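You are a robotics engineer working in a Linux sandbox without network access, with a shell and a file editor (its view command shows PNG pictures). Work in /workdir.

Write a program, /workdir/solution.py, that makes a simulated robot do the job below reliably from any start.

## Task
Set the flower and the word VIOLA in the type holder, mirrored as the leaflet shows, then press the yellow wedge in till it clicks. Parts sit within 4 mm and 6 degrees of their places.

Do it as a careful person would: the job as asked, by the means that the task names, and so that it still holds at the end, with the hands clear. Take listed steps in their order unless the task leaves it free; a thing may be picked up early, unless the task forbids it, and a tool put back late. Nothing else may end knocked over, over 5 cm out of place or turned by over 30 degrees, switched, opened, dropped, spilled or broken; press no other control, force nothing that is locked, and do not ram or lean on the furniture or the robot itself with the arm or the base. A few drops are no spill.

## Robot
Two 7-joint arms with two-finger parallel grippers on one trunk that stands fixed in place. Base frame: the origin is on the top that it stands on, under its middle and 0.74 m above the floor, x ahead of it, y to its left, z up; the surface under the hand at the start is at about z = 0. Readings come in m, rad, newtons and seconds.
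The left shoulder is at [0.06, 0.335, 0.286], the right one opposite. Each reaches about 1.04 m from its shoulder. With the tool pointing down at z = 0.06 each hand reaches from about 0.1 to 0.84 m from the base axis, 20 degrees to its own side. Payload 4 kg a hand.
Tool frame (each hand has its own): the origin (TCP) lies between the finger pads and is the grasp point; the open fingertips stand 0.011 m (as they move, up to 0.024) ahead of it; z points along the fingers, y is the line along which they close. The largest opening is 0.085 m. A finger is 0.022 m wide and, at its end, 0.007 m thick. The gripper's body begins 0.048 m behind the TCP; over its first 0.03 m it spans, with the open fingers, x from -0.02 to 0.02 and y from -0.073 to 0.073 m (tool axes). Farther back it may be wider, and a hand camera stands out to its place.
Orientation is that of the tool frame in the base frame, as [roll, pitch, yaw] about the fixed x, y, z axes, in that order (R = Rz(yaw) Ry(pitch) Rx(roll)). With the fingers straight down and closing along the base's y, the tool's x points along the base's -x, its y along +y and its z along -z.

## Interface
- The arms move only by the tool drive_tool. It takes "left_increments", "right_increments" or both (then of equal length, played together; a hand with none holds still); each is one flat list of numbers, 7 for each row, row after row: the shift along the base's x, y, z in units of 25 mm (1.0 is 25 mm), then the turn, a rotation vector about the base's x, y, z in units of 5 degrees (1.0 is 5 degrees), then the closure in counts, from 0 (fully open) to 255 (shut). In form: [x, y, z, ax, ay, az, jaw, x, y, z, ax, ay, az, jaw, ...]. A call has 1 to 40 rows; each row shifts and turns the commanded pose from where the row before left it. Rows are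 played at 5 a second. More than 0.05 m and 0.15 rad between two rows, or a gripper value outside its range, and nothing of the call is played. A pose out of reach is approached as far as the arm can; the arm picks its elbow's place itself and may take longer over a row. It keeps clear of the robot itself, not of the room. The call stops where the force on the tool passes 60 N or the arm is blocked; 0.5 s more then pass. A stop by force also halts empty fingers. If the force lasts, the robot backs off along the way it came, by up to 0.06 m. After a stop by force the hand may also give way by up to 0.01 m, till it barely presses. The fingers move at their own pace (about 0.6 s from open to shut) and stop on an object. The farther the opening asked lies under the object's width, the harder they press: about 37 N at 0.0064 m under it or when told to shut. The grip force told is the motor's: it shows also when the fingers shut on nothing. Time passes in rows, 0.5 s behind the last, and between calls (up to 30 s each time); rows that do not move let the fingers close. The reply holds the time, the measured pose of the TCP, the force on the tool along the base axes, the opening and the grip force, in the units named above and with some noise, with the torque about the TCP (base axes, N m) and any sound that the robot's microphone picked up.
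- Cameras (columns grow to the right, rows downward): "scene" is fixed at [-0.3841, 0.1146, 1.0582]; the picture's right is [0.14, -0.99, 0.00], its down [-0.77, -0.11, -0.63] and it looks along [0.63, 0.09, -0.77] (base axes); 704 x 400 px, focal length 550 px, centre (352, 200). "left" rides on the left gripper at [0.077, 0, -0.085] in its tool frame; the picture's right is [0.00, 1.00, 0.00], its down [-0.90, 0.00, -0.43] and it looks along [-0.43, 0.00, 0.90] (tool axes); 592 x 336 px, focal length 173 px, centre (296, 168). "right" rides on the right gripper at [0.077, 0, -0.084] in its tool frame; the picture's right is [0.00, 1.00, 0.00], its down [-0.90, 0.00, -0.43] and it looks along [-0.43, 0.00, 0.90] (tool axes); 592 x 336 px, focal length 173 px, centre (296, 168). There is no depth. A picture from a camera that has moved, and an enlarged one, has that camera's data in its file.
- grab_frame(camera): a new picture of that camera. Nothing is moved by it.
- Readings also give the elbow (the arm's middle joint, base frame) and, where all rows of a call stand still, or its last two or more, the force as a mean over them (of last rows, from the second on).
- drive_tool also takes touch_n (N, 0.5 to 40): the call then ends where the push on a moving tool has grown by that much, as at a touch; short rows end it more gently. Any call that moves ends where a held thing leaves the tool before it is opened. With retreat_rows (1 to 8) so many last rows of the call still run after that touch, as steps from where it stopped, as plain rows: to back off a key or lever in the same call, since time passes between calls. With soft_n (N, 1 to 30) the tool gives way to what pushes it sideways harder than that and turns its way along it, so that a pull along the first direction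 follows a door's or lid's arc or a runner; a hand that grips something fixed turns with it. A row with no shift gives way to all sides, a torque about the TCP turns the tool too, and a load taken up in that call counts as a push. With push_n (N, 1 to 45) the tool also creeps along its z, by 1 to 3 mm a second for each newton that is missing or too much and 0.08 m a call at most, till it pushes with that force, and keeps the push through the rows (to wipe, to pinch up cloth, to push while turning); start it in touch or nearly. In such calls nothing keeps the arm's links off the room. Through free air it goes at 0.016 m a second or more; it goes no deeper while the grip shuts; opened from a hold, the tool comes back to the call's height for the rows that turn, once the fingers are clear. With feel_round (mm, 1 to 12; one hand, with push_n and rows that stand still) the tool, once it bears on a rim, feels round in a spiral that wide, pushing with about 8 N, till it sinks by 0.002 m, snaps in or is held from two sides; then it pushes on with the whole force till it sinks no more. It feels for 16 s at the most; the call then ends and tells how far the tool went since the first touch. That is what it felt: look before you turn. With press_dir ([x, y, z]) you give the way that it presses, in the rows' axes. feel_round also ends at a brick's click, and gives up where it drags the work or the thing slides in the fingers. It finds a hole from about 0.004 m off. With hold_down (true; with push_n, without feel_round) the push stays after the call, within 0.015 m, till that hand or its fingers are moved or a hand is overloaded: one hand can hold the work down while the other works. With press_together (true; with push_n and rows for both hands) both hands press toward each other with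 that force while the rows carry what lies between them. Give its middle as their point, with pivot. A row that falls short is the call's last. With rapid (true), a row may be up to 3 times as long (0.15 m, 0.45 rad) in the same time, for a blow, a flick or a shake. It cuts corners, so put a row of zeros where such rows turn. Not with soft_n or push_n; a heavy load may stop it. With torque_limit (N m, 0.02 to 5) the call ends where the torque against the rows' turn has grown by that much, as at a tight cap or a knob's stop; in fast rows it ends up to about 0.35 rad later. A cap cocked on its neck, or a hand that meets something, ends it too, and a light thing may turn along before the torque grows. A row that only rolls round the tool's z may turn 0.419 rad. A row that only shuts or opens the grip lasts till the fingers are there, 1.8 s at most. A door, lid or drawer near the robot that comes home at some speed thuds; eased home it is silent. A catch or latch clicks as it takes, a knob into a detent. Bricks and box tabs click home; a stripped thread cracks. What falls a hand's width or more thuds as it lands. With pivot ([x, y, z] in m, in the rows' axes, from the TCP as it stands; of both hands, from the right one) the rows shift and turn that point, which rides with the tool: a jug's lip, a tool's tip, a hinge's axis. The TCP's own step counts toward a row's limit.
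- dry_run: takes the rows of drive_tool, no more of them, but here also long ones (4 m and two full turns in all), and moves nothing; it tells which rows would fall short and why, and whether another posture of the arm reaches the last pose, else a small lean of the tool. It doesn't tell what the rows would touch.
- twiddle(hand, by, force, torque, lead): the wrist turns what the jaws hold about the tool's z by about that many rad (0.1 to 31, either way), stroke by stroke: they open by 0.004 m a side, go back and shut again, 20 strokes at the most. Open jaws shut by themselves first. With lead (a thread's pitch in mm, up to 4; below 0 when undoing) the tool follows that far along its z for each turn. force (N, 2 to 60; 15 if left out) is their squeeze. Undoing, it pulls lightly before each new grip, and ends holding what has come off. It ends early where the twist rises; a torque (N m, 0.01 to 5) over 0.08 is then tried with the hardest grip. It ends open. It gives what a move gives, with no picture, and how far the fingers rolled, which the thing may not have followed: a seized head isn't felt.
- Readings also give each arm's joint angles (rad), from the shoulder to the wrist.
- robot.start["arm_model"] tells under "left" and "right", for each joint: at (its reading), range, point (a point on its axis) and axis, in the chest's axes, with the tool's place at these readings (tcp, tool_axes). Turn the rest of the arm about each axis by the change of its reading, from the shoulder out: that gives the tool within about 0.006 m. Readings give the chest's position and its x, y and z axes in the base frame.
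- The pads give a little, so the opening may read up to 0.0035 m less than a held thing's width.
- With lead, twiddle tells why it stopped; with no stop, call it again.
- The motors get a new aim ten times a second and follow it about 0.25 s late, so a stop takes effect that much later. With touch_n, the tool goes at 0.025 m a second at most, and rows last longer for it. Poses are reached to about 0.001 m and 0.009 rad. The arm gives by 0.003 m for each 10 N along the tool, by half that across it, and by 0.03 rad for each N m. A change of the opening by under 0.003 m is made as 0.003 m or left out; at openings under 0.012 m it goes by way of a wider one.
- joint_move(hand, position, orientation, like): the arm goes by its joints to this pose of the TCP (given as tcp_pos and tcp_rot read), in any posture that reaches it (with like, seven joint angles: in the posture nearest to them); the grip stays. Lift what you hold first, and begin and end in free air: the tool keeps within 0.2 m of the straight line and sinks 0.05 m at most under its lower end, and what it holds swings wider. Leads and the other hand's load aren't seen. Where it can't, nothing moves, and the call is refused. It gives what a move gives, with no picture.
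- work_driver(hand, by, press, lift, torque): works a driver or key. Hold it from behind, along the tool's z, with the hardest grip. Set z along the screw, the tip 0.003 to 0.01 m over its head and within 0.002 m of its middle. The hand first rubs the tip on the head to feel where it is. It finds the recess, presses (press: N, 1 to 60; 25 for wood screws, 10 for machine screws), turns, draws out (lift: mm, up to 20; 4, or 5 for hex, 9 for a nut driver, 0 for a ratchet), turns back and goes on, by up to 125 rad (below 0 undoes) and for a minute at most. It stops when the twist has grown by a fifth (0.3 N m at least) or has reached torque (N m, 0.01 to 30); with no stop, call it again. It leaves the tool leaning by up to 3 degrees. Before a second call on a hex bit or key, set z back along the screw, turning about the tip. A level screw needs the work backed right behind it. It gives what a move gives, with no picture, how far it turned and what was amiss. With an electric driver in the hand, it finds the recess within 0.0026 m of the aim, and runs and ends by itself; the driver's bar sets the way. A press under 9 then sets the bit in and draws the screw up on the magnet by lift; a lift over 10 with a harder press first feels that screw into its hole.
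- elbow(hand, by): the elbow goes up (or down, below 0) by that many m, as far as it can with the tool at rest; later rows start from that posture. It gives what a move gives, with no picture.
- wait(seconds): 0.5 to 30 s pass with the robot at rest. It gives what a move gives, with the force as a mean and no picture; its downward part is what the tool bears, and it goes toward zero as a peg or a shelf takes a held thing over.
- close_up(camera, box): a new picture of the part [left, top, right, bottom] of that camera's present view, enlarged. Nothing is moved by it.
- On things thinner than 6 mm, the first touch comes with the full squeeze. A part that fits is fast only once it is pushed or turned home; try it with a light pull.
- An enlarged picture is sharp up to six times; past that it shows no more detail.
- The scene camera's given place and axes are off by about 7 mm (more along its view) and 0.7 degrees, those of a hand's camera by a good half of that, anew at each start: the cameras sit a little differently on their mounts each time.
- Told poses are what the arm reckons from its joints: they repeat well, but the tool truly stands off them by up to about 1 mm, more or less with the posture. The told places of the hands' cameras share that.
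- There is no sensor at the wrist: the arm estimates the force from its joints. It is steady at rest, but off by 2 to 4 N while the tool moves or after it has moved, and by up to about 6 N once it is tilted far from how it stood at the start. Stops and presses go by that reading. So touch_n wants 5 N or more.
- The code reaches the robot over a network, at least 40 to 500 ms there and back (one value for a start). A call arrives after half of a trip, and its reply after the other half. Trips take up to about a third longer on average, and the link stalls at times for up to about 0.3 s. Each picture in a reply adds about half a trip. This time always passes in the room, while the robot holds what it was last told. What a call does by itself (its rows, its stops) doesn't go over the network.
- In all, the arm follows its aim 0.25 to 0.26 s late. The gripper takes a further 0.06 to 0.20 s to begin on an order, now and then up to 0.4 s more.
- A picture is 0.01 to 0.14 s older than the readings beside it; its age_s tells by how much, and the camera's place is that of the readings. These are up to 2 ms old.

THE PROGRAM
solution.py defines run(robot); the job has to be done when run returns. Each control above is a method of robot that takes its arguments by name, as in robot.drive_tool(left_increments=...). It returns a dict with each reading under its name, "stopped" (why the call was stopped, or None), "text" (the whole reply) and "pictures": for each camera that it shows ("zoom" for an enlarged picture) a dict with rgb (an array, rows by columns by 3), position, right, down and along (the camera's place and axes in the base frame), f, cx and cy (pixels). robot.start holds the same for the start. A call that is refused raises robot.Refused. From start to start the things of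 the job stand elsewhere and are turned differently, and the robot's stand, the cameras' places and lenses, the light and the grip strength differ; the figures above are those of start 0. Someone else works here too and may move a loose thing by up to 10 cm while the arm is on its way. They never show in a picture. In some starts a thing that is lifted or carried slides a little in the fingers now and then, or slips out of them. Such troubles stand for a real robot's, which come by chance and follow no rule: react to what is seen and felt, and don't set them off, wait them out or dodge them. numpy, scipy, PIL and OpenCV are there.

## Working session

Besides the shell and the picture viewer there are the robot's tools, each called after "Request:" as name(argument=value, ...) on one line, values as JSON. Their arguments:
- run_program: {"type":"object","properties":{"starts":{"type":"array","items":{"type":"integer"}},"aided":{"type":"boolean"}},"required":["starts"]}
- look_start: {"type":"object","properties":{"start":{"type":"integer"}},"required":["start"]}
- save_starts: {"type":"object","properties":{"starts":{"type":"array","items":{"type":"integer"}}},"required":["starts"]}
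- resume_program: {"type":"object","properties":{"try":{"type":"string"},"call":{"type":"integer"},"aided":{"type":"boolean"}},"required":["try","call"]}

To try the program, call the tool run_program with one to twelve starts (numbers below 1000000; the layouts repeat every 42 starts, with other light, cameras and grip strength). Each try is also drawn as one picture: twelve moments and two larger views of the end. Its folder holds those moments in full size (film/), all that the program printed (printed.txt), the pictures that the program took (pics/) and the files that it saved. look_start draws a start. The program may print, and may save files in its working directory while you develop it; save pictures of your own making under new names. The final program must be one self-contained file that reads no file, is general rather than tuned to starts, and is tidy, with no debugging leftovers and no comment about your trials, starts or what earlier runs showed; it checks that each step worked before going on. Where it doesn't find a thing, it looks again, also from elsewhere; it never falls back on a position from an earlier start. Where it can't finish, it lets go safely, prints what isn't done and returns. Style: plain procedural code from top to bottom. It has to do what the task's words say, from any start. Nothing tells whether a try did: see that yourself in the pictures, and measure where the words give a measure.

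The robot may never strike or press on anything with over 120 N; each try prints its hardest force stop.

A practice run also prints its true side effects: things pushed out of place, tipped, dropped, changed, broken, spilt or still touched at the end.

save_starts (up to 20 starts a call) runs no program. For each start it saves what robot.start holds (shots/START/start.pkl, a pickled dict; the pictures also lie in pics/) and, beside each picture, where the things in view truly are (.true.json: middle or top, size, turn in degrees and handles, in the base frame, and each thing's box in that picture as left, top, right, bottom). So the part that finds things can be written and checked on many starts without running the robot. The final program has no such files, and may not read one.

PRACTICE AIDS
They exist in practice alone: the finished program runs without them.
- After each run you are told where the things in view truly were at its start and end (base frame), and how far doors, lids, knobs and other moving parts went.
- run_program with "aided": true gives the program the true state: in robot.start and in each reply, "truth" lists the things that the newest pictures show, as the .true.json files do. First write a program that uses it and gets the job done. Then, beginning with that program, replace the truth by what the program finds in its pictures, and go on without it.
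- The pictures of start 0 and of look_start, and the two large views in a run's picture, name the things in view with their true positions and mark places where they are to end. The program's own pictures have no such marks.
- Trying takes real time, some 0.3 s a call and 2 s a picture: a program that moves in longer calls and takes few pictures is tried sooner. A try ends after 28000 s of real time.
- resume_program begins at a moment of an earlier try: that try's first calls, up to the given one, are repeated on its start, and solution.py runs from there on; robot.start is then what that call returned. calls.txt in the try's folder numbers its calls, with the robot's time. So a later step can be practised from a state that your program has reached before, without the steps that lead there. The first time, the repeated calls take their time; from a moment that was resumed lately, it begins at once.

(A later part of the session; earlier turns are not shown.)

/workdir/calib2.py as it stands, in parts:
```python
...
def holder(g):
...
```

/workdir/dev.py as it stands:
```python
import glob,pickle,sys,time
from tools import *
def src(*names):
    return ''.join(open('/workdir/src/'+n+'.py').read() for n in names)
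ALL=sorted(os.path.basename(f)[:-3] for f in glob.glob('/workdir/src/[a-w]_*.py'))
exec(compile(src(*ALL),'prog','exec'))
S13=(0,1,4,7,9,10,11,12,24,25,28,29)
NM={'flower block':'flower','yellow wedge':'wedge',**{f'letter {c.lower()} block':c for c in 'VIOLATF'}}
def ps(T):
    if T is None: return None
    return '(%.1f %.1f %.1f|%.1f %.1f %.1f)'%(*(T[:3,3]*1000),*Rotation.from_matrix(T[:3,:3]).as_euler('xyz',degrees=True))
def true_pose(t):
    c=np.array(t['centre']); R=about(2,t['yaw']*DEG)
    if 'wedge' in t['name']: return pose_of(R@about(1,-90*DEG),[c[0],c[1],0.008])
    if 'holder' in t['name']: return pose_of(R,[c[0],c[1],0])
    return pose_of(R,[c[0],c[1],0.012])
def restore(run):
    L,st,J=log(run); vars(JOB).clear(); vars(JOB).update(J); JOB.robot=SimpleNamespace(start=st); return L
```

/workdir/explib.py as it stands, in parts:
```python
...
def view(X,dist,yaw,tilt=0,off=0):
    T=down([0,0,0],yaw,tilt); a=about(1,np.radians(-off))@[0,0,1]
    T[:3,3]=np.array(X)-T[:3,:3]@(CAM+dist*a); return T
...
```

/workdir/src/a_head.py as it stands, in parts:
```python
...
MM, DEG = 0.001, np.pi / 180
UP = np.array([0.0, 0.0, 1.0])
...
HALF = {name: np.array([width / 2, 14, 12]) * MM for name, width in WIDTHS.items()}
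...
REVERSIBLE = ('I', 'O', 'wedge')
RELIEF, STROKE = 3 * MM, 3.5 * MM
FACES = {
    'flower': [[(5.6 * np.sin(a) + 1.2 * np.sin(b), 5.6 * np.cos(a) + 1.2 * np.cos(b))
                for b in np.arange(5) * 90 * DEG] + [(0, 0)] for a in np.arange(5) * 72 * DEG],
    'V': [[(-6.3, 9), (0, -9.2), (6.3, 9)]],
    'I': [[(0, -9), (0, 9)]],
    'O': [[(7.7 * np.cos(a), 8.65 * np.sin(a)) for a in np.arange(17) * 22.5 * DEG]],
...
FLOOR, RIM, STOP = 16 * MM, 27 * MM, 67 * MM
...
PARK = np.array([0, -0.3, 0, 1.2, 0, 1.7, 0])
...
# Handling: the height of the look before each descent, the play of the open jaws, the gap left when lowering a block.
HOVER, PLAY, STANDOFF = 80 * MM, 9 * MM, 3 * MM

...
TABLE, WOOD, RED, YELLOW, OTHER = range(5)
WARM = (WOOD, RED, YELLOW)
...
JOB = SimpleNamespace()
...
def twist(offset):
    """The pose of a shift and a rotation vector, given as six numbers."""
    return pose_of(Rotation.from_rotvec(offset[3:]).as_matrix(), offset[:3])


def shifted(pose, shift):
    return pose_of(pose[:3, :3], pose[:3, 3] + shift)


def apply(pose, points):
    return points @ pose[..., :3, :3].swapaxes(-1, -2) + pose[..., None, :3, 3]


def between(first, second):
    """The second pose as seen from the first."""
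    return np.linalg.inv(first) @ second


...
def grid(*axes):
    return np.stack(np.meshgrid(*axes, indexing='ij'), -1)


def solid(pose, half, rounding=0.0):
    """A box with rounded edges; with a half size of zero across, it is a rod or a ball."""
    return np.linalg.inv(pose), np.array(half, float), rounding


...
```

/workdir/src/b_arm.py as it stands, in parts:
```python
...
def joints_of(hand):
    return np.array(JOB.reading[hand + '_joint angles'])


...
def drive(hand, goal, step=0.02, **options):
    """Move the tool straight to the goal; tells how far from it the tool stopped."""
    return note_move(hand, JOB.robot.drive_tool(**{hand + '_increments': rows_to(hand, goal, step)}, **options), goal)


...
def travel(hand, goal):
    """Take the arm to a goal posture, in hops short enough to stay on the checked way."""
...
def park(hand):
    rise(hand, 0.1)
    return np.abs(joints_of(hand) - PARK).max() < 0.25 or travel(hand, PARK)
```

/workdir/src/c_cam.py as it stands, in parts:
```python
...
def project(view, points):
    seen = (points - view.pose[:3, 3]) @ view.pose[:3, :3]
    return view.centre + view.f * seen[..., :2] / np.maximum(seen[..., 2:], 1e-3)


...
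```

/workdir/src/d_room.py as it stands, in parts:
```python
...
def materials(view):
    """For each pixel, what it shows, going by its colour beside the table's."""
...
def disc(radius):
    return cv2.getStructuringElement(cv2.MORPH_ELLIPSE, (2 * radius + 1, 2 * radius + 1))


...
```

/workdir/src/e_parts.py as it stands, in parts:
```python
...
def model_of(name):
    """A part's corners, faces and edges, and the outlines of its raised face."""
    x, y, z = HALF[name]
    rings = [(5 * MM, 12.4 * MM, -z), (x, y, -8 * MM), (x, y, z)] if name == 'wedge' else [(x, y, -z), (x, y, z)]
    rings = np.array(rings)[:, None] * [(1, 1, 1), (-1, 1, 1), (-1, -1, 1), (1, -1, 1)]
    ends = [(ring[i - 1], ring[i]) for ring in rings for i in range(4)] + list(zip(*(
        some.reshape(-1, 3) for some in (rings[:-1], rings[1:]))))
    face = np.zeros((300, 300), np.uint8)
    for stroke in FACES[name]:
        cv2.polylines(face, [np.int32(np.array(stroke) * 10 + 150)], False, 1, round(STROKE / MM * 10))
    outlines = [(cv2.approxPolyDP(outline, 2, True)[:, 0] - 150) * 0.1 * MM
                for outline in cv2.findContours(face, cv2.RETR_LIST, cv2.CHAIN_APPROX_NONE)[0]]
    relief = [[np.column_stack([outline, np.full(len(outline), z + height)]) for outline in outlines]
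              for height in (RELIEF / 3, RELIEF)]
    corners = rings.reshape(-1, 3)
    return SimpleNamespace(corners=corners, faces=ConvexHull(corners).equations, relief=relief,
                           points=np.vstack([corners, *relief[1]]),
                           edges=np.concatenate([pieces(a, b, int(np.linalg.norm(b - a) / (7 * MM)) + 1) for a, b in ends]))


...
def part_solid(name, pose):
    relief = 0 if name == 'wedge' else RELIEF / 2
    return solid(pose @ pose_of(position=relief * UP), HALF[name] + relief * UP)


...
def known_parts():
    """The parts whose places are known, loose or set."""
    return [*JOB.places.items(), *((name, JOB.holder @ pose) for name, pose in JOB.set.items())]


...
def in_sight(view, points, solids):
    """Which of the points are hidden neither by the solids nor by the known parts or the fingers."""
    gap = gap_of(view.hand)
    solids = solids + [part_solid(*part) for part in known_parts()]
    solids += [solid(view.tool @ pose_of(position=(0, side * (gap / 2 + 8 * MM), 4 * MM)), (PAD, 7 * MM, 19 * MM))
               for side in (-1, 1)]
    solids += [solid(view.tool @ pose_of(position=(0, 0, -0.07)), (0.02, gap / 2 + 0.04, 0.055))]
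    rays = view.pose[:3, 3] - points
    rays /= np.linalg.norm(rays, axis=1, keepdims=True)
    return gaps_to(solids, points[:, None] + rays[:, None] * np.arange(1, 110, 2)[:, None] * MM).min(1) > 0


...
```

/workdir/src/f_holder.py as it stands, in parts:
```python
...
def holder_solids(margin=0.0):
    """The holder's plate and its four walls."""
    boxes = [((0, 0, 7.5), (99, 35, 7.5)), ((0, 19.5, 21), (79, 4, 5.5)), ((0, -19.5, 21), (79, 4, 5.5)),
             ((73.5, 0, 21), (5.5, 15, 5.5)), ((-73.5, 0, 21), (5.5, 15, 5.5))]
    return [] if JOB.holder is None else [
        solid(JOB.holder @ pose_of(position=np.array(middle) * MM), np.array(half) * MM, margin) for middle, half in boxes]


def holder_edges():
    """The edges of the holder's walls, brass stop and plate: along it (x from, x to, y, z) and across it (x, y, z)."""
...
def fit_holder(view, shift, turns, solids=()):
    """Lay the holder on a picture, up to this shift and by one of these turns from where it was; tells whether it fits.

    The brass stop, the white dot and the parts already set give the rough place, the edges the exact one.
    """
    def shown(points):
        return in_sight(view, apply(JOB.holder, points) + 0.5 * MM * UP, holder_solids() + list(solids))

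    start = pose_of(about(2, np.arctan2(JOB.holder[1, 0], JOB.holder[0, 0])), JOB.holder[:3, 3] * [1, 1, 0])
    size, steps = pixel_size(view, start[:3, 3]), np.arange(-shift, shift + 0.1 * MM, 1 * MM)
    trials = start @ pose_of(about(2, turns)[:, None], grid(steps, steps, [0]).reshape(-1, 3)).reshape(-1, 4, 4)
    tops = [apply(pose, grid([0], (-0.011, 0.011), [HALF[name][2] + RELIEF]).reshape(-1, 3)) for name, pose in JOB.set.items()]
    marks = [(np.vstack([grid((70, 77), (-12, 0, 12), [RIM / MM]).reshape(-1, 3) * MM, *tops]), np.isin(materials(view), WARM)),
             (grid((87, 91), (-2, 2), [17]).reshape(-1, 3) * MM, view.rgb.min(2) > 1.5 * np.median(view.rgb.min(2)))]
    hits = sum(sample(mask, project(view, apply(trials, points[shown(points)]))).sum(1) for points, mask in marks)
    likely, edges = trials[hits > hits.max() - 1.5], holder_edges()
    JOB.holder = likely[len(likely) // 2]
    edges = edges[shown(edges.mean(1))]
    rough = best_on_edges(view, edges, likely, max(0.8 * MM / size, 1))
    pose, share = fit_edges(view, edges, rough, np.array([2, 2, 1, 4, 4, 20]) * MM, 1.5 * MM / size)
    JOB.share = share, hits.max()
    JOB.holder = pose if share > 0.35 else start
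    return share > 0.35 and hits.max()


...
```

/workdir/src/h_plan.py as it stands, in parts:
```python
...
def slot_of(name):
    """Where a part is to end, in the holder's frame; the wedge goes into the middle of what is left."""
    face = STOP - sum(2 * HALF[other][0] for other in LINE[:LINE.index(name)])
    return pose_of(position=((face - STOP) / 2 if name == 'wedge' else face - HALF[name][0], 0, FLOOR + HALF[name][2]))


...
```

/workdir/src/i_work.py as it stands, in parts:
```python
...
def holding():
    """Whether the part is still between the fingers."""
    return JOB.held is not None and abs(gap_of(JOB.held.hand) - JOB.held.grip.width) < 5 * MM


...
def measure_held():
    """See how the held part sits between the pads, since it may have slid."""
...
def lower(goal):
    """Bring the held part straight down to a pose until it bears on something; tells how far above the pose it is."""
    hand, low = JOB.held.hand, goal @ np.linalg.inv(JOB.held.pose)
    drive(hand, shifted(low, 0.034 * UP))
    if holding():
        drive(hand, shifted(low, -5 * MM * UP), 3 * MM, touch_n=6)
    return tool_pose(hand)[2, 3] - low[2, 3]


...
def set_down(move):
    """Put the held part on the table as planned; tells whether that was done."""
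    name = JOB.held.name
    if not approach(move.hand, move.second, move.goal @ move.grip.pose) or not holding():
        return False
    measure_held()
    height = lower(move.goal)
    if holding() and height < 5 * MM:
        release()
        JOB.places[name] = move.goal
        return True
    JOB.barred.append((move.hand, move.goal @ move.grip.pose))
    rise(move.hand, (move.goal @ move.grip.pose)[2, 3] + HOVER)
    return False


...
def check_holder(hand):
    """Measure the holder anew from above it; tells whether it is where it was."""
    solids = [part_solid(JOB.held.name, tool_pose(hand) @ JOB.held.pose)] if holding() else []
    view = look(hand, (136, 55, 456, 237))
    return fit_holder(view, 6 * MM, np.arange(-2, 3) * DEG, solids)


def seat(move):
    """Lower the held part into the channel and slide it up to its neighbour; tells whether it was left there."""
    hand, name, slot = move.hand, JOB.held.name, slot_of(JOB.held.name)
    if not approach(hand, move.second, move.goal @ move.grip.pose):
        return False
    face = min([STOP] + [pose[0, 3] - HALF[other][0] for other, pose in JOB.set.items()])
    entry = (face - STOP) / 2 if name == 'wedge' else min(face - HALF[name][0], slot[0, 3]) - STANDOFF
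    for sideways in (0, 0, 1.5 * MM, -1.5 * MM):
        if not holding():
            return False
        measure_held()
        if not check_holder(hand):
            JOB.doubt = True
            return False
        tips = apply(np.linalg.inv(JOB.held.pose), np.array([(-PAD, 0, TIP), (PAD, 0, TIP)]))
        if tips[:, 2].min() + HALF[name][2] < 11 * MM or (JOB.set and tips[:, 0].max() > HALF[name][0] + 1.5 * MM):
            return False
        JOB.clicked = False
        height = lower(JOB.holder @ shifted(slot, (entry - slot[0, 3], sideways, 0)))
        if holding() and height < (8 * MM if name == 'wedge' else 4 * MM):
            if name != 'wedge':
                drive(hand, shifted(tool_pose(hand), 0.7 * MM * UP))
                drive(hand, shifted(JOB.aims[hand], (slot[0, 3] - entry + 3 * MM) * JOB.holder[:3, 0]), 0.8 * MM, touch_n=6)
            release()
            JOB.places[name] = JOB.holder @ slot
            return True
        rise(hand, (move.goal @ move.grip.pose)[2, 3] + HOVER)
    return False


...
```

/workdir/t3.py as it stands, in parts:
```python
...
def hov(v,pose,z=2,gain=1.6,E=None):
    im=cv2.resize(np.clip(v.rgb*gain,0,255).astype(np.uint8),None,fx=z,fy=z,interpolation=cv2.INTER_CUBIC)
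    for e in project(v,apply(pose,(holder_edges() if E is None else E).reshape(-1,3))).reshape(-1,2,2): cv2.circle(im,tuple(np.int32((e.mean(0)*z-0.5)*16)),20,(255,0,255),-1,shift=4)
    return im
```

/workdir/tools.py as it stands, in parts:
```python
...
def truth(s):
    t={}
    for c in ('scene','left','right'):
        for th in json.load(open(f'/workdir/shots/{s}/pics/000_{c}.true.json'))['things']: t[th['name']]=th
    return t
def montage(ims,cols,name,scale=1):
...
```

View /workdir/runs/014_start0/film.png

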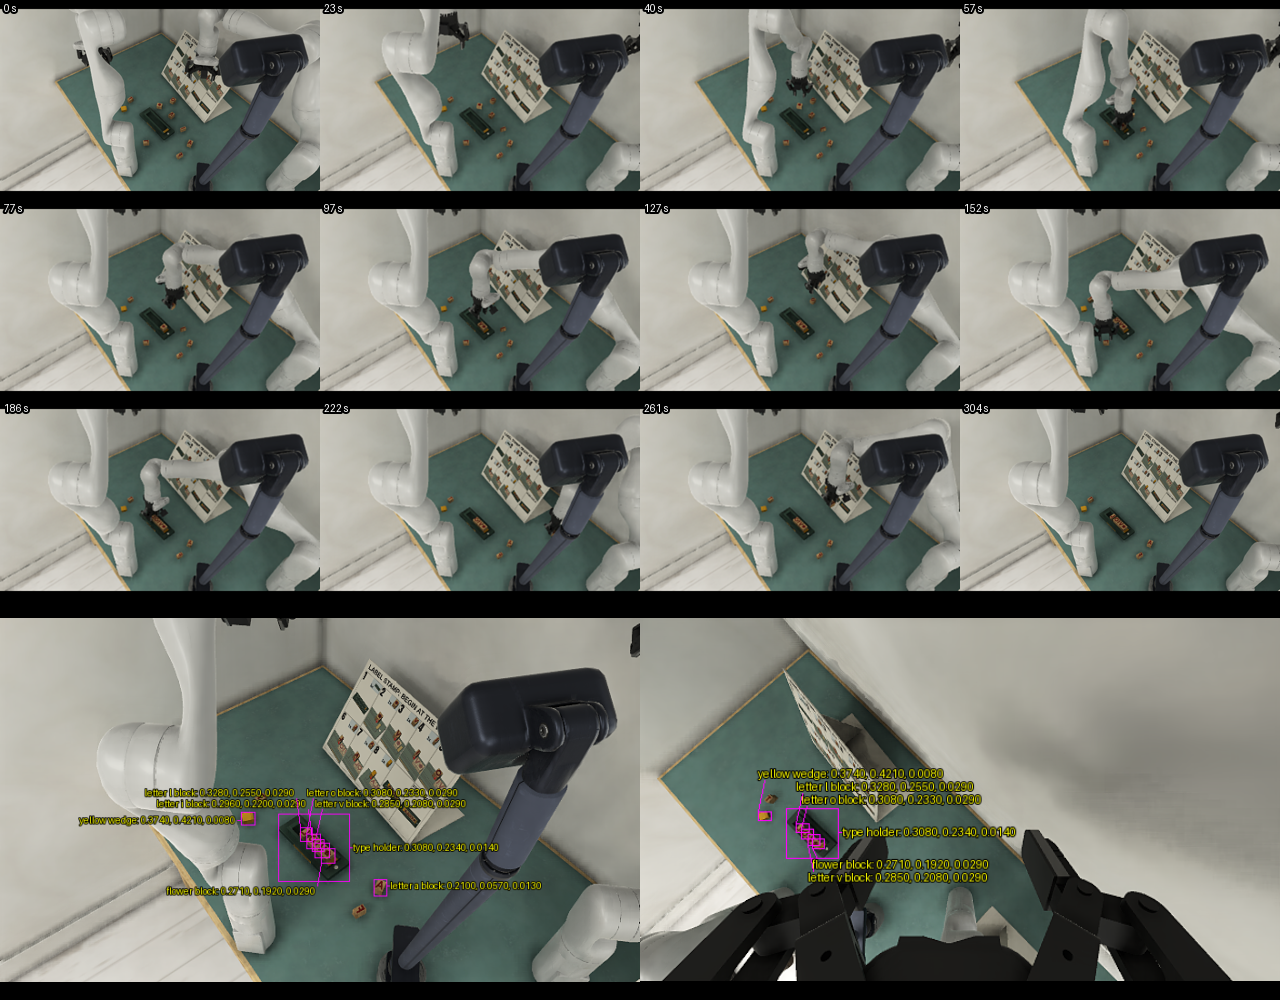

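```bash
cd /workdir && cut -c1-230 runs/014_start0/out.txt | sed -n '151,330p' | grep -v -e route -e set_jaws -e "look (" -e search
```

```text
 131.0 drive ('r', 'z36.0', 'err', [-0.2, -0.2, -1.0], 'F', [-0.9, -1.4, 1.6], 'gap', 0.0369, '', {'touch_n': 7}) 
 133.6 drive ('r', 'z116.0', 'err', [-0.0, -0.1, -0.1], 'F', [-0.8, -0.5, 0.8], 'gap', 0.0279, '', {}) 
 133.6 take ('O', np.True_) 
 135.8 travel ('r', True, [1.04, 0.89, -0.26, 1.07, 0.22, 1.21, -0.45], '(307.7 232.2 131.3|179.9 0.0 48.3)') 
 135.8 measure_held ([0.79, 0.9, '(2.6 -0.3 -4.1|-0.3 1.8 0.1)'], 'TE(-1.3 -0.8|0.5) z109.0') 
 135.8 fit_holder (np.float32(1.0), [0.78, 1.0], '(308.9 234.7 3.1|-0.0 0.2 -131.8)', 'TE(0.9 0.7|0.2) z14.0') 
 137.4 drive ('r', 'z93.2', 'err', [-0.3, -0.2, -0.1], 'F', [-1.3, -1.2, 1.6], 'gap', 0.0279, '', {}) 
 140.8 drive ('r', 'z54.2', 'err', [-0.3, -0.1, -0.5], 'F', [0.1, -1.8, 1.9], 'gap', 0.0279, '', {'touch_n': 6}) 
 140.8 lower -5.5 
 141.5 drive ('r', 'z54.4', 'err', [0.1, 0.2, -0.4], 'F', [0.0, -1.7, 1.9], 'gap', 0.0279, '', {}) 
 143.9 drive ('r', 'z54.4', 'err', [0.1, 0.8, 0.2], 'F', [1.4, 0.4, 1.8], 'gap', 0.0279, '', {'touch_n': 6}) 
 146.5 drive ('r', 'z134.2', 'err', [-0.5, -0.2, 0.1], 'F', [-0.3, -0.5, 0.3], 'gap', 0.0369, '', {}) 
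 146.5 seat True 
 146.5 measure_set ('O', True, [0.94, 0.87, '(-0.1 -0.1 -1.6|0.5 -1.2 0.1)'], 'TE(0.5 1.4|0.3) z29.0') 
 146.5 plan ('L', 'right', 'sets', 28, -10, -10, '(188.2 265.1 12.0|0.0 0.0 13.5)', '(321.8 249.2 31.2|-0.0 0.2 -131.8)', 2.1) 
 149.7 travel ('r', True, [1.18, 0.96, -0.25, 0.99, 0.05, 1.29, -1.11], '(186.5 265.1 117.8|-179.9 9.9 13.8)') 
 149.7 identify [186.0, 267.0] False True [('L', '(185.9 266.9 12.0|-0.0 0.0 13.5)', 0.86, 'TE(0.9 0.9|0.5) z13.0')]
 151.5 drive ('r', 'z69.6', 'err', [-0.2, 0.4, -0.5], 'F', [-1.2, -1.1, 1.8], 'gap', 0.0369, '', {}) 
 153.5 drive ('r', 'z37.6', 'err', [0.7, -0.2, -0.9], 'F', [-1.9, -0.4, 0.7], 'gap', 0.0369, '', {'touch_n': 7}) 
 156.1 drive ('r', 'z117.6', 'err', [-0.5, -0.3, 0.0], 'F', [-0.9, 1.5, 1.0], 'gap', 0.0279, '', {}) 
 156.1 take ('L', np.True_) 
 167.5 travel ('r', True, [1.03, 0.82, -0.28, 1.22, 0.32, 0.98, 2.61], '(323.1 250.9 136.9|-180.0 10.1 -131.7)') 
 167.5 measure_held ([0.79, 0.84, '(0.2 -0.3 0.7|0.0 1.9 -0.0)'], 'TE(-0.8 0.0|0.5) z113.0') 
 167.5 fit_holder (np.float32(8.0), [0.56, 8.0], '(312.4 238.3 0.2|0.3 0.0 -131.5)', 'TE(4.4 4.3|0.5) z14.0') 
 169.4 drive ('r', 'z86.4', 'err', [0.5, 0.3, -0.5], 'F', [-2.8, -0.8, 0.9], 'gap', 0.0279, '', {}) 
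 173.0 drive ('r', 'z47.4', 'err', [0.1, -0.2, 5.5], 'F', [-1.5, -1.2, 2.4], 'gap', 0.0279, 'STOP', {'touch_n': 6}) 
 173.0 lower 0.5 
 173.8 drive ('r', 'z53.6', 'err', [0.1, 0.0, -0.1], 'F', [-1.7, -0.8, 1.2], 'gap', 0.0279, '', {}) 
 175.9 drive ('r', 'z53.6', 'err', [0.4, 0.2, 0.2], 'F', [0.5, -0.4, 1.2], 'gap', 0.0279, '', {'touch_n': 6}) 
 178.5 drive ('r', 'z133.7', 'err', [-0.2, -0.0, -0.3], 'F', [1.2, -1.7, 0.7], 'gap', 0.0369, '', {}) 
 178.5 seat True 
 178.5 measure_set ('L', False, [1.0, 0.89, '(4.1 0.5 0.3|-0.1 -0.0 -0.1)'], '') 
 178.5 identify [255.0, 174.0] True False []
 178.5 identify [335.0, 263.0] False True [('L', '(322.9 249.7 28.0|-0.0 -0.0 -131.7)', 0.89, 'TE(-1.1 -1.3|0.3) z29.0')]
 178.5 plan ('L', 'right', 'sets', 28, 0, 0, '(322.9 249.7 28.0|-0.0 -0.0 -131.7)', '(325.2 253.0 28.2|0.3 0.0 -131.5)', 1.2) 
 182.2 travel ('r', True, [1.04, 0.96, -0.25, 0.93, 0.21, 1.28, 2.73], '(325.9 252.8 131.9|179.8 0.2 -132.0)') 
 182.2 identify [333.0, 262.0] False True [('L', '(323.1 250.4 28.0|-0.0 -0.0 -131.6)', 0.84, 'TE(-0.9 -0.6|0.4) z29.0')]
 184.3 drive ('r', 'z84.0', 'err', [-0.1, -0.1, 0.2], 'F', [-1.1, 0.0, 2.4], 'gap', 0.0369, '', {}) 
 186.3 drive ('r', 'z52.0', 'err', [0.0, 0.1, -0.4], 'F', [-0.2, 0.9, 1.9], 'gap', 0.0369, '', {'touch_n': 7}) 
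 189.1 drive ('r', 'z132.0', 'err', [-0.1, -0.2, -0.4], 'F', [-1.0, -0.5, 1.2], 'gap', 0.0279, '', {}) 
 189.1 take ('L', np.True_) 
 189.9 travel ('r', True, [1.05, 0.97, -0.25, 0.9, 0.22, 1.3, 2.74], '(326.9 255.4 131.7|-179.9 -0.0 -131.6)') 
 189.9 measure_held ([0.79, 0.87, '(-0.0 -0.0 0.4|-0.1 1.2 -0.0)'], 'TE(-0.4 -0.2|0.5) z110.0') 
 189.9 fit_holder (np.float32(14.0), [0.57, 14.0], '(313.3 238.9 -0.6|0.2 -0.0 -131.6)', 'TE(5.3 4.9|0.4) z14.0') 
 191.7 drive ('r', 'z84.4', 'err', [0.3, 0.2, 0.8], 'F', [-0.6, -2.1, 0.6], 'gap', 0.0279, '', {}) 
 195.2 drive ('r', 'z45.4', 'err', [0.1, 0.5, 6.4], 'F', [-1.9, 0.1, 3.0], 'gap', 0.0279, 'STOP', {'touch_n': 6}) 
 195.2 lower 1.4 
 195.9 drive ('r', 'z52.5', 'err', [-0.1, -0.2, -0.1], 'F', [-1.4, 0.2, 1.0], 'gap', 0.0279, '', {}) 
 198.1 drive ('r', 'z52.5', 'err', [0.3, -0.2, -0.3], 'F', [-0.9, -0.4, -0.7], 'gap', 0.0279, '', {'touch_n': 6}) 
 200.5 drive ('r', 'z132.1', 'err', [-0.4, -1.0, -0.2], 'F', [-1.7, 0.1, 0.3], 'gap', 0.0369, '', {}) 
 200.5 seat True 
 200.5 measure_set ('L', False, [1.0, 0.91, '(3.3 -0.0 0.6|-0.0 -0.0 -0.1)'], '') 
 200.5 identify [334.0, 262.0] False True [('L', '(323.9 251.1 28.0|0.0 0.0 -131.7)', 0.9, 'TE(-1.1 -0.9|0.3) z29.0')]
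 200.5 identify [254.0, 174.0] True False []
 200.5 plan ('L', 'right', 'sets', 28, 0, 0, '(323.9 251.1 28.0|0.0 0.0 -131.7)', '(326.2 253.5 27.4|0.2 -0.0 -131.6)', 1.1) 
 203.6 travel ('r', True, [1.04, 0.96, -0.25, 0.92, 0.21, 1.29, 2.73], '(326.3 253.7 132.0|-179.9 -0.3 -131.7)') 
 203.6 identify [334.0, 262.0] False True [('L', '(324.2 251.2 28.0|0.0 0.0 -131.6)', 0.84, 'TE(-0.8 -0.8|0.4) z29.0')]
 205.6 drive ('r', 'z84.0', 'err', [0.2, -0.0, -0.3], 'F', [-0.2, -0.6, 1.6], 'gap', 0.0369, '', {}) 
 207.6 drive ('r', 'z52.0', 'err', [-0.4, 0.3, -0.4], 'F', [-2.6, -1.9, 2.2], 'gap', 0.0369, '', {'touch_n': 7}) 
 210.0 drive ('r', 'z132.0', 'err', [0.1, -0.2, 0.1], 'F', [-0.7, -1.9, 0.5], 'gap', 0.0279, '', {}) 
 210.0 take ('L', np.True_) 
 210.8 travel ('r', True, [1.05, 0.97, -0.25, 0.89, 0.22, 1.3, 2.74], '(329.0 255.9 131.1|-179.8 0.0 -131.7)') 
 210.8 measure_held ([0.62, 0.91, '(-3.0 0.3 -3.6|0.4 0.0 -0.0)'], 'TE(2.4 0.8|0.2) z109.0') 
 210.8 fit_holder (np.float32(14.0), [0.61, 14.0], '(314.8 240.4 3.4|0.0 -0.2 -131.4)', 'TE(6.8 6.4|0.6) z14.0') 
 210.8 seat False 
 210.8 > put_aside ()
 216.5 travel ('r', True, [0.19, 0.37, -0.57, 2.23, 0.34, 0.63, 2.66], '(303.3 -148.6 116.3|-179.9 -0.1 -149.9)') 
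 216.5 measure_held ([0.71, 0.92, '(0.2 0.1 0.4|0.3 0.2 -0.3)'], 'TE(1.5 0.0|-0.3) z94.0') 
 218.1 drive ('r', 'z72.9', 'err', [-0.4, 0.2, -0.3], 'F', [-1.5, -0.6, 1.5], 'gap', 0.0279, '', {}) 
 221.7 drive ('r', 'z33.9', 'err', [-0.3, 0.2, 1.8], 'F', [-1.4, -1.9, 3.5], 'gap', 0.0279, 'STOP', {'touch_n': 6}) 
 221.7 lower -3.2 
 224.1 drive ('r', 'z115.6', 'err', [-0.3, 0.2, 0.4], 'F', [-2.0, 0.5, 0.3], 'gap', 0.0369, '', {}) 
 224.1 set_down True 
 224.1 plan ('L', 'right', 'sets', 28, 0, 0, '(300.0 -150.0 12.0|0.0 0.0 -150.0)', '(327.8 255.1 31.3|0.0 -0.2 -131.4)', 1.7) 
 225.3 travel ('r', True, [0.19, 0.37, -0.57, 2.23, 0.34, 0.63, 2.66], '(303.4 -148.0 115.9|179.9 -0.2 -150.0)') 
 225.3 identify [298.0, -151.0] False True [('L', '(297.2 -150.6 12.0|-0.0 0.0 -149.6)', 0.88, 'TE(-0.8 -0.6|0.4) z13.0')]
 227.1 drive ('r', 'z68.0', 'err', [-0.0, -0.1, 0.3], 'F', [-1.3, -2.0, 0.9], 'gap', 0.0369, '', {}) 
 229.1 drive ('r', 'z36.0', 'err', [-0.2, -0.4, -0.2], 'F', [-1.5, -0.2, 1.5], 'gap', 0.0369, '', {'touch_n': 7}) 
 231.7 drive ('r', 'z116.0', 'err', [0.5, -0.0, 0.2], 'F', [-2.5, -1.3, -0.7], 'gap', 0.0279, '', {}) 
 231.7 take ('L', np.True_) 
 236.7 travel ('r', True, [0.97, 1.01, -0.49, 0.86, 0.42, 1.35, 2.65], '(329.7 258.2 135.1|-179.7 -0.2 -131.6)') 
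 236.7 measure_held ([0.62, 0.92, '(-2.5 0.4 -3.9|0.3 -0.2 0.0)'], 'TE(1.6 1.4|0.4) z113.0') 
 236.7 fit_holder (np.float32(14.0), [0.6, 14.0], '(313.1 239.1 0.7|0.2 0.0 -131.2)', 'TE(5.1 5.1|0.8) z14.0') 
 236.7 seat False 
 236.7 > put_aside ()
 242.4 travel ('r', True, [0.19, 0.37, -0.57, 2.23, 0.34, 0.63, 2.66], '(303.3 -148.2 116.1|179.9 0.2 -149.9)') 
 242.4 measure_held ([0.76, 0.92, '(0.2 0.1 -3.0|0.6 0.3 -0.5)'], 'TE(1.9 0.1|-0.4) z90.0') 
 244.6 drive ('r', 'z76.6', 'err', [0.5, -0.1, -0.2], 'F', [-0.3, -0.7, 0.9], 'gap', 0.0279, '', {}) 
 248.2 drive ('r', 'z37.6', 'err', [0.5, -0.3, 1.5], 'F', [-0.9, -1.8, 3.0], 'gap', 0.0279, 'STOP', {'touch_n': 6}) 
 248.2 lower -3.5 
 250.5 drive ('r', 'z119.0', 'err', [-0.6, 0.8, 0.6], 'F', [-0.2, 0.9, -0.4], 'gap', 0.0369, '', {}) 
 250.5 set_down True 
 250.5 plan ('L', 'right', 'sets', 28, 0, 0, '(300.0 -150.0 12.0|0.0 0.0 -150.0)', '(325.9 253.8 28.7|0.2 0.0 -131.2)', 1.6) 
 252.4 travel ('r', True, [0.19, 0.37, -0.57, 2.23, 0.34, 0.63, 2.66], '(303.5 -148.0 116.3|179.9 0.2 -150.0)') 
 252.4 identify [299.0, -151.0] False True [('L', '(297.9 -151.1 12.0|-0.0 0.0 -149.6)', 0.92, 'TE(-1.1 -0.1|-0.6) z13.0')]
 254.2 drive ('r', 'z68.0', 'err', [-0.2, -0.1, -0.4], 'F', [-0.7, -1.4, 2.0], 'gap', 0.0369, '', {}) 
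 256.2 drive ('r', 'z36.0', 'err', [0.0, -0.0, -0.6], 'F', [-1.3, 0.0, 1.9], 'gap', 0.0369, '', {'touch_n': 7}) 
 258.9 drive ('r', 'z116.0', 'err', [0.0, -0.2, 0.3], 'F', [-0.5, -1.0, -0.4], 'gap', 0.0279, '', {}) 
 258.9 take ('L', np.True_) 
 263.9 travel ('r', True, [0.96, 1.0, -0.49, 0.89, 0.42, 1.33, 2.64], '(327.8 256.5 132.6|-179.7 0.1 -131.2)') 
 263.9 measure_held ([0.75, 0.87, '(-1.8 0.4 -2.0|-0.1 0.5 0.1)'], 'TE(0.1 -0.1|-0.2) z111.0') 
 263.9 fit_holder (np.float32(14.0), [0.59, 14.0], '(313.3 238.8 -0.9|0.3 0.0 -131.7)', 'TE(5.3 4.8|0.3) z14.0') 
 265.9 drive ('r', 'z86.6', 'err', [-0.3, -0.1, -0.3], 'F', [-1.2, -1.4, 0.7], 'gap', 0.0279, '', {}) 
 269.4 drive ('r', 'z47.6', 'err', [0.3, 0.6, 4.2], 'F', [-0.2, -1.6, 2.4], 'gap', 0.0279, 'STOP', {'touch_n': 6}) 
 269.4 lower -0.8 
 270.2 drive ('r', 'z52.5', 'err', [-0.3, -0.5, 0.2], 'F', [-1.6, -0.4, 0.8], 'gap', 0.0279, '', {}) 
 272.4 drive ('r', 'z52.5', 'err', [-0.3, -0.8, 0.2], 'F', [-0.5, -1.1, 0.0], 'gap', 0.0279, '', {'touch_n': 6}) 
 274.9 drive ('r', 'z132.5', 'err', [-0.9, -1.1, -0.7], 'F', [-1.5, -1.6, 0.6], 'gap', 0.0369, '', {}) 
 274.9 seat True 
 274.9 measure_set ('L', False, [1.0, 0.91, '(4.9 -0.8 0.5|-0.0 0.0 -0.3)'], '') 
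 274.9 identify [254.0, 174.0] True False []
 274.9 identify [332.0, 262.0] False True [('L', '(321.8 250.0 28.0|0.0 0.0 -131.6)', 0.91, 'TE(-1.2 -1.0|0.4) z29.0')]
```

```bash
cd /workdir && cat > v1.py <<'E'
from t3 import *
def setctx(v):
    for k,x in v.ctx.items(): setattr(JOB,k,pickle.loads(pickle.dumps(x)))
    JOB.reading=dict(v.reading)
def draw(v,name,pose,im=None,z=2,col=(0,0,255),gain=1.3):
    if im is None: im=cv2.resize(np.clip(v.rgb*gain,0,255).astype(np.uint8),None,fx=z,fy=z,interpolation=cv2.INTER_CUBIC)
    m=model_of(name)
    for e in project(v,apply(pose,m.edges.reshape(-1,3))).reshape(-1,2,2): cv2.line(im,*[tuple(np.int32((p*z-0.5)*16)) for p in e],col,1,shift=4)
    for o in m.relief[1]: cv2.polylines(im,[np.int32((project(v,apply(pose,o))*z-0.5)*16)],True,col,1,shift=4)
    return im
if __name__=='__main__':
    L=restore(sys.argv[1]); ims=[]
    for i,v in enumerate(L):
        if v.who=='measure_held' and len(ims)<4:
            h=v.ctx['held']; h2=L[i+1].ctx['held']; print(v.rgb.shape,v.f)
            im=draw(v,h.name,v.tool@h.pose,z=1,col=(0,255,0)); ims.append(draw(v,h.name,v.tool@h2.pose,im,z=1))
    montage(ims,2,'m.png')
    ims=[]
    for i,v in enumerate(L):
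        if v.who=='check_holder' and len(ims)<6: ims.append(hov(v,L[i+1].ctx['holder'],z=1))
    montage(ims,2,'m2.png')
E
python v1.py 014_start0
```

```text
(336, 592, 3) 1032.3
(336, 592, 3) 982.7
(336, 592, 3) 982.7
(336, 592, 3) 992.2
```

View /workdir/m.png

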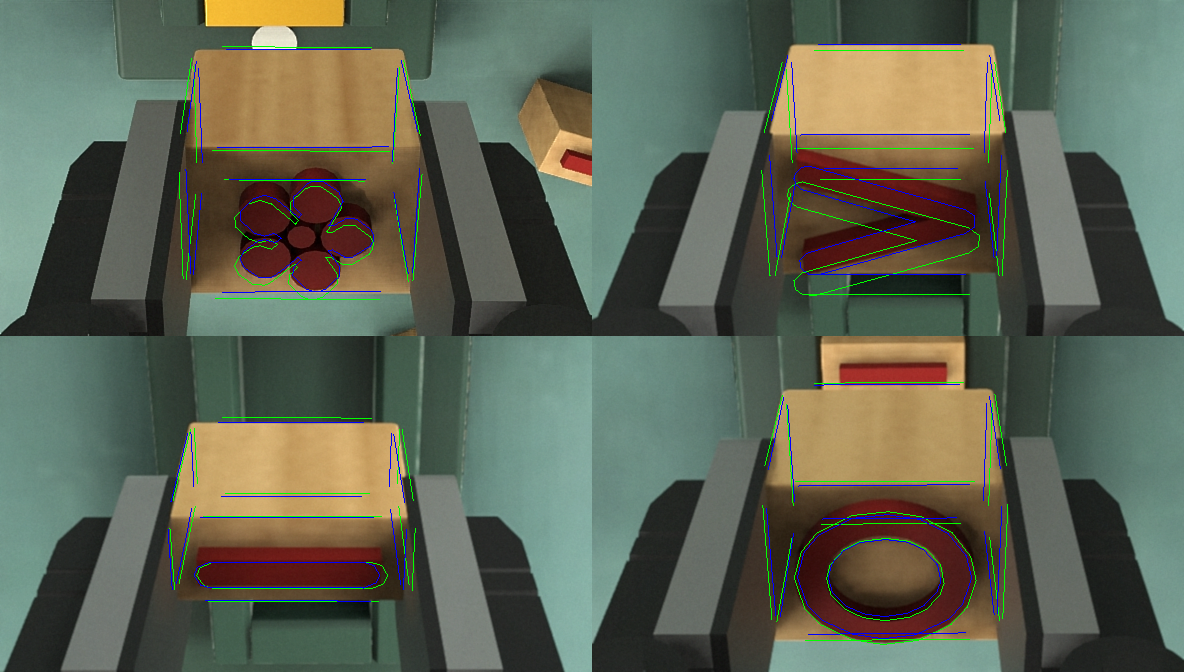

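View /workdir/m2.png

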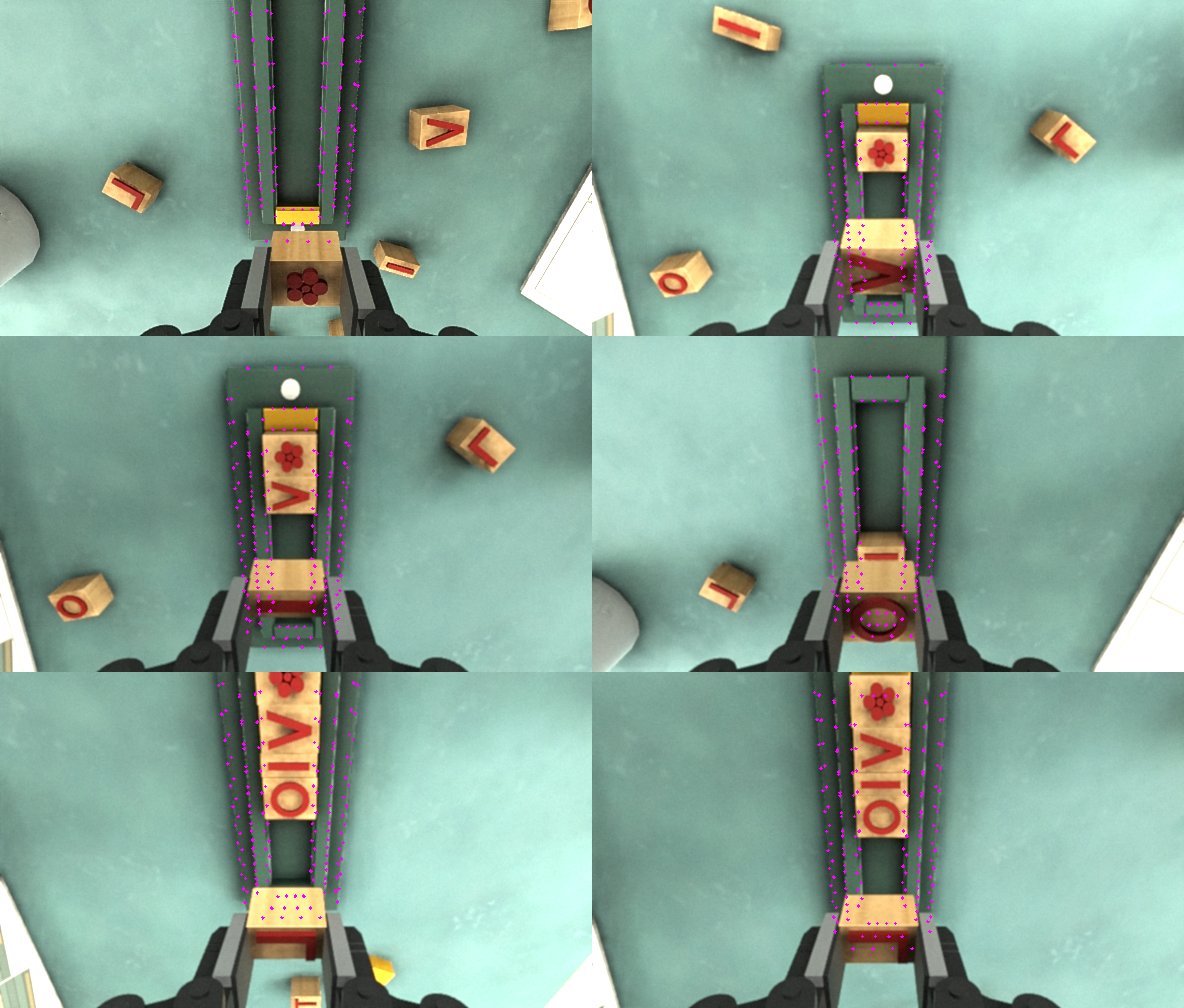

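```bash
cd /workdir && python - <<'E'
def sub(f,a,b):
    s=open(f).read(); assert a in s,(f,a); open(f,'w').write(s.replace(a,b))
sub('src/b_arm.py',"    return np.abs(joints_of(hand) - PARK).max() < 0.25 or travel(hand, PARK)","    return travel(hand, PARK)")
sub('src/a_head.py',"RELIEF, STROKE = 3 * MM, 3.5 * MM","RELIEF, STROKE, BEVEL = 3 * MM, 3.5 * MM, 0.25 * MM")
sub('src/e_parts.py','''    ends = [(ring[i - 1], ring[i]) for ring in rings for i in range(4)] + list(zip(*(
        some.reshape(-1, 3) for some in (rings[:-1], rings[1:]))))
''','''    rings -= BEVEL * np.sign(rings)
    corners = rings.reshape(-1, 3)
    ends = [(ring[i - 1], ring[i]) for ring in rings for i in range(4)] + list(zip(corners, corners[4:]))
''')
sub('src/e_parts.py','''              for height in (RELIEF / 3, RELIEF)]
    corners = rings.reshape(-1, 3)
''','''              for height in (RELIEF / 3, RELIEF)]
''')
E
cat > v2.py <<'E'
from v1 import *
import dev
def helds(runs):
    for run in runs:
        L=restore(run)
        for i,v in enumerate(L):
            if v.who=='measure_held':
                setctx(v); yield run,v
INV={b:a for a,b in NM.items()}
if __name__=='__main__':
  for bev in (0,0.2,0.3,0.4):
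    dev.BEVEL=bev*MM; model_of.cache_clear(); o=[]
    for run,v in helds(sys.argv[1:]):
        dev.look_at=lambda *a: v
        measure_held(); P=v.tool@JOB.held.pose; t=v.truth[INV[JOB.held.name]]['centre']
        e=(P[:3,3]-t+[0,0,0.0013])*1000; ex=e@v.tool[:3,0]
        o.append('%s %.1f,%.1f'%(JOB.held.name[0],ex,e[2]))
    print(bev,' | '.join(o))
E
python v2.py 014_start0; python - <<'E'
import sys; sys.path.insert(0,'/workdir')
from tools import *
D=[]
for s in range(32):
    T=truth(s); h=np.array(T['type holder']['centre'])
    D.append(max(np.linalg.norm(np.array(t['centre'])-h) for n,t in T.items() if 'block' in n or 'wedge' in n))
print(np.round(D,2))
E
```

```text
0 f -1.4,-3.5 | V -0.8,-2.5 | I -0.6,-3.0 | O -1.4,-4.6 | L 0.3,0.9 | L 0.4,-0.1 | L -2.3,-3.9 | L -1.3,-3.3 | L -2.2,-4.2 | L -1.7,-3.2 | L 0.0,-2.6 | L -1.1,-3.0
0.2 f -0.2,-1.9 | V 1.9,1.9 | I 1.1,-0.5 | O -0.2,-2.9 | L 1.4,2.2 | L 1.5,1.3 | L -1.2,-2.3 | L -0.3,-1.8 | L -1.0,-2.6 | L -0.1,-0.7 | L 1.1,-1.1 | L 0.1,-1.3
0.3 f 0.4,-1.1 | V 2.4,2.7 | I 1.9,0.7 | O 0.4,-2.2 | L 1.9,2.9 | L 2.0,2.1 | L -0.6,-1.6 | L 0.3,-1.1 | L -0.5,-1.9 | L 0.4,0.0 | L 1.7,-0.4 | L 0.6,-0.7
0.4 f 1.2,-0.1 | V 2.9,3.4 | I 3.2,2.8 | O 0.9,-1.4 | L 2.4,3.5 | L 2.6,2.8 | L -0.1,-0.8 | L 0.9,-0.2 | L 0.1,-1.0 | L 1.0,0.8 | L 2.3,0.5 | L 1.3,0.2
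[0.21 0.31 0.32 0.28 0.28 0.39 0.27 0.4  0.28 0.34 0.31 0.26 0.23 0.28
 0.29 0.24 0.36 0.3  0.31 0.25 0.22 0.34 0.35 0.24 0.25 0.28 0.26 0.38
 0.28 0.54 0.25 0.34]
```

```bash
cd /workdir && python - <<'E'
def sub(f,a,b):
    s=open(f).read(); assert a in s,(f,a); open(f,'w').write(s.replace(a,b))
sub('src/f_holder.py','''    likely, edges = trials[hits > hits.max() - 1.5], holder_edges()
    JOB.holder = likely[len(likely) // 2]
    edges = edges[shown(edges.mean(1))]
''','''    likely = trials[hits > hits.max() - 1.5]
    JOB.holder = likely[len(likely) // 2]
    edges = np.concatenate([holder_edges()] + [apply(pose, model_of(name).edges) for name, pose in JOB.set.items()])
    edges = edges[shown(edges.mean(1))]
''')
sub('src/f_holder.py',"np.array([2, 2, 1, 4, 4, 20]) * MM, 1.5 * MM / size)","np.array([2, 2, 0, 0, 0, 20]) * MM, 1.5 * MM / size)")
sub('src/f_holder.py',"return in_sight(view, apply(JOB.holder, points) + 0.5 * MM * UP, holder_solids() + list(solids))","return in_sight(view, apply(JOB.holder, points), holder_solids() + list(solids))")
sub('src/e_parts.py',"    solids = solids + [part_solid(*part) for part in known_parts()]\n","    solids = solids + [part_solid(name, pose, -0.3 * MM) for name, pose in known_parts()]\n")
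E
sed -n '/^def in_sight/,/^def fit_part/p' src/e_parts.py
```

```text
def in_sight(view, points, solids):
    """Which of the points are hidden neither by the solids nor by the known parts or the fingers."""
    gap = gap_of(view.hand)
    solids = solids + [part_solid(name, pose, -0.3 * MM) for name, pose in known_parts()]
    solids += [solid(view.tool @ pose_of(position=(0, side * (gap / 2 + 8 * MM), 4 * MM)), (PAD, 7 * MM, 19 * MM))
               for side in (-1, 1)]
    solids += [solid(view.tool @ pose_of(position=(0, 0, -0.07)), (0.02, gap / 2 + 0.04, 0.055))]
    rays = view.pose[:3, 3] - points
    rays /= np.linalg.norm(rays, axis=1, keepdims=True)
    return gaps_to(solids, points[:, None] + rays[:, None] * np.arange(1, 110, 2)[:, None] * MM).min(1) > 0


def fit_part(view, name, pose, spread):
```

```bash
cd /workdir && python - <<'E'
def sub(f,a,b):
    s=open(f).read(); assert a in s,(f,a); open(f,'w').write(s.replace(a,b))
sub('src/f_holder.py',"return in_sight(view, apply(JOB.holder, points), holder_solids() + list(solids))","return in_sight(view, apply(JOB.holder, points) + 0.5 * MM * UP, holder_solids() + list(solids))")
sub('src/e_parts.py',"    solids = solids + [part_solid(name, pose, -0.3 * MM) for name, pose in known_parts()]\n","    solids = solids + [solid(pose, HALF[name] - BEVEL) for name, pose in known_parts()]\n")
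sub('src/a_head.py',"80 * MM, 9 * MM, 3 * MM","80 * MM, 9 * MM, 6 * MM")
sub('src/i_work.py',"drive(hand, shifted(low, -5 * MM * UP), 3 * MM, touch_n=6)","drive(hand, shifted(low, -9 * MM * UP), 3 * MM, touch_n=6)")
sub('src/i_work.py',"(slot[0, 3] - entry + 3 * MM) * JOB.holder[:3, 0]), 0.8 * MM","(slot[0, 3] - entry + STANDOFF) * JOB.holder[:3, 0]), 1 * MM")
sub('src/i_work.py',"< 11 * MM or (JOB.set and tips[:, 0].max() > HALF[name][0] + 1.5 * MM)","< 8 * MM or (JOB.set and tips[:, 0].max() > HALF[name][0] + 3 * MM)")
sub('src/i_work.py',"height < (8 * MM if name == 'wedge' else 4 * MM)","height < (8 * MM if name == 'wedge' else 5.5 * MM)")
sub('src/i_work.py',"holding() and height < 5 * MM","holding() and height < 6 * MM")
E
cat > v3.py <<'E'
from v1 import *
import dev
ims=[]
for run in sys.argv[1:]:
    L=restore(run); o=[]
    for i,v in enumerate(L):
        if v.who=='check_holder':
            setctx(v); tp=true_pose(v.truth['type holder']); JOB.holder=tp@twist(np.r_[np.random.uniform(-.004,.004,2),0,0,0,0.01])
            JOB.set={n:slot_of(n) for n in JOB.set}; JOB.places={}
            dev.look=lambda *a:v; t=time.time()
            r=check_holder(v.hand); d=between(tp,JOB.holder)
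            o.append('%s%s %.1f,%.1f,%.1f s%.2f'%(JOB.held.name[0],v.hand[0],d[0,3]*1000,d[1,3]*1000,np.degrees(d[1,0]),JOB.share[0]))
    print(run,' | '.join(o))
E
python v3.py 014_start0
```

```text
014_start0 fl -0.9,-0.1,0.6 s0.80 | Vr 1.4,0.9,-0.0 s0.51 | Ir 1.7,0.8,-0.3 s0.52 | Or -1.3,0.3,0.3 s0.58 | Lr -3.5,0.3,0.5 s0.54 | Lr -6.8,-0.3,0.4 s0.50 | Lr -7.1,1.2,0.7 s0.52 | Lr -2.9,0.5,0.6 s0.49 | Lr -3.3,0.2,0.7 s0.56 | Lr -3.3,0.4,0.5 s0.52
```

```bash
cd /workdir && python - <<'E'
def sub(f,a,b):
    s=open(f).read(); assert a in s,(f,a); open(f,'w').write(s.replace(a,b))
sub('src/f_holder.py','''    tops = [apply(pose, grid([0], (-0.011, 0.011), [HALF[name][2] + RELIEF]).reshape(-1, 3)) for name, pose in JOB.set.items()]
    marks = [(np.vstack([grid((70, 77), (-12, 0, 12), [RIM / MM]).reshape(-1, 3) * MM, *tops]), np.isin(materials(view), WARM)),
             (grid((87, 91), (-2, 2), [17]).reshape(-1, 3) * MM, view.rgb.min(2) > 1.5 * np.median(view.rgb.min(2)))]
''','''    marks = [(grid((70, 77), (-12, 0, 12), [RIM / MM]).reshape(-1, 3) * MM, np.isin(materials(view), WARM)),
             (grid((87, 91), (-2, 2), [17]).reshape(-1, 3) * MM, view.rgb.min(2) > 1.5 * np.median(view.rgb.min(2)))]
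    marks += [(apply(pose, model_of(name).strokes), materials(view) == RED) for name, pose in JOB.set.items() if FACES[name]]
''')
sub('src/e_parts.py','''    return SimpleNamespace(corners=corners, faces=ConvexHull(corners).equations, relief=relief,
''','''    strokes = np.column_stack([np.argwhere(cv2.erode(face, disc(10)))[:, ::-1] - 150]) * 0.1 * MM
    strokes = np.column_stack([strokes, np.full(len(strokes), z + RELIEF)])[::len(strokes) // 8 + 1]
    return SimpleNamespace(corners=corners, faces=ConvexHull(corners).equations, relief=relief, strokes=strokes,
''')
E
python v3.py 014_start0;python v3.py 014_start0
```

```text
014_start0 fl -0.8,-0.1,0.6 s0.80 | Vr 1.4,0.8,0.1 s0.49 | Ir 1.7,1.0,-0.5 s0.54 | Or -1.3,0.7,0.4 s0.50 | Lr 0.9,0.4,0.5 s0.55 | Lr 1.1,0.4,0.5 s0.58 | Lr 0.5,1.4,0.6 s0.61 | Lr 0.6,0.6,0.5 s0.58 | Lr 1.1,0.4,0.4 s0.57 | Lr 0.6,0.5,0.5 s0.59
014_start0 fl 9.2,0.1,0.6 s0.74 | Vr 1.4,0.9,-0.0 s0.51 | Ir 1.7,0.8,-0.3 s0.49 | Or -1.3,0.6,0.5 s0.57 | Lr 0.9,0.4,0.5 s0.55 | Lr 1.1,0.5,0.5 s0.58 | Lr 0.6,1.5,0.3 s0.55 | Lr 0.6,0.4,0.7 s0.59 | Lr 1.1,0.4,0.4 s0.56 | Lr 0.6,0.5,0.5 s0.58
```

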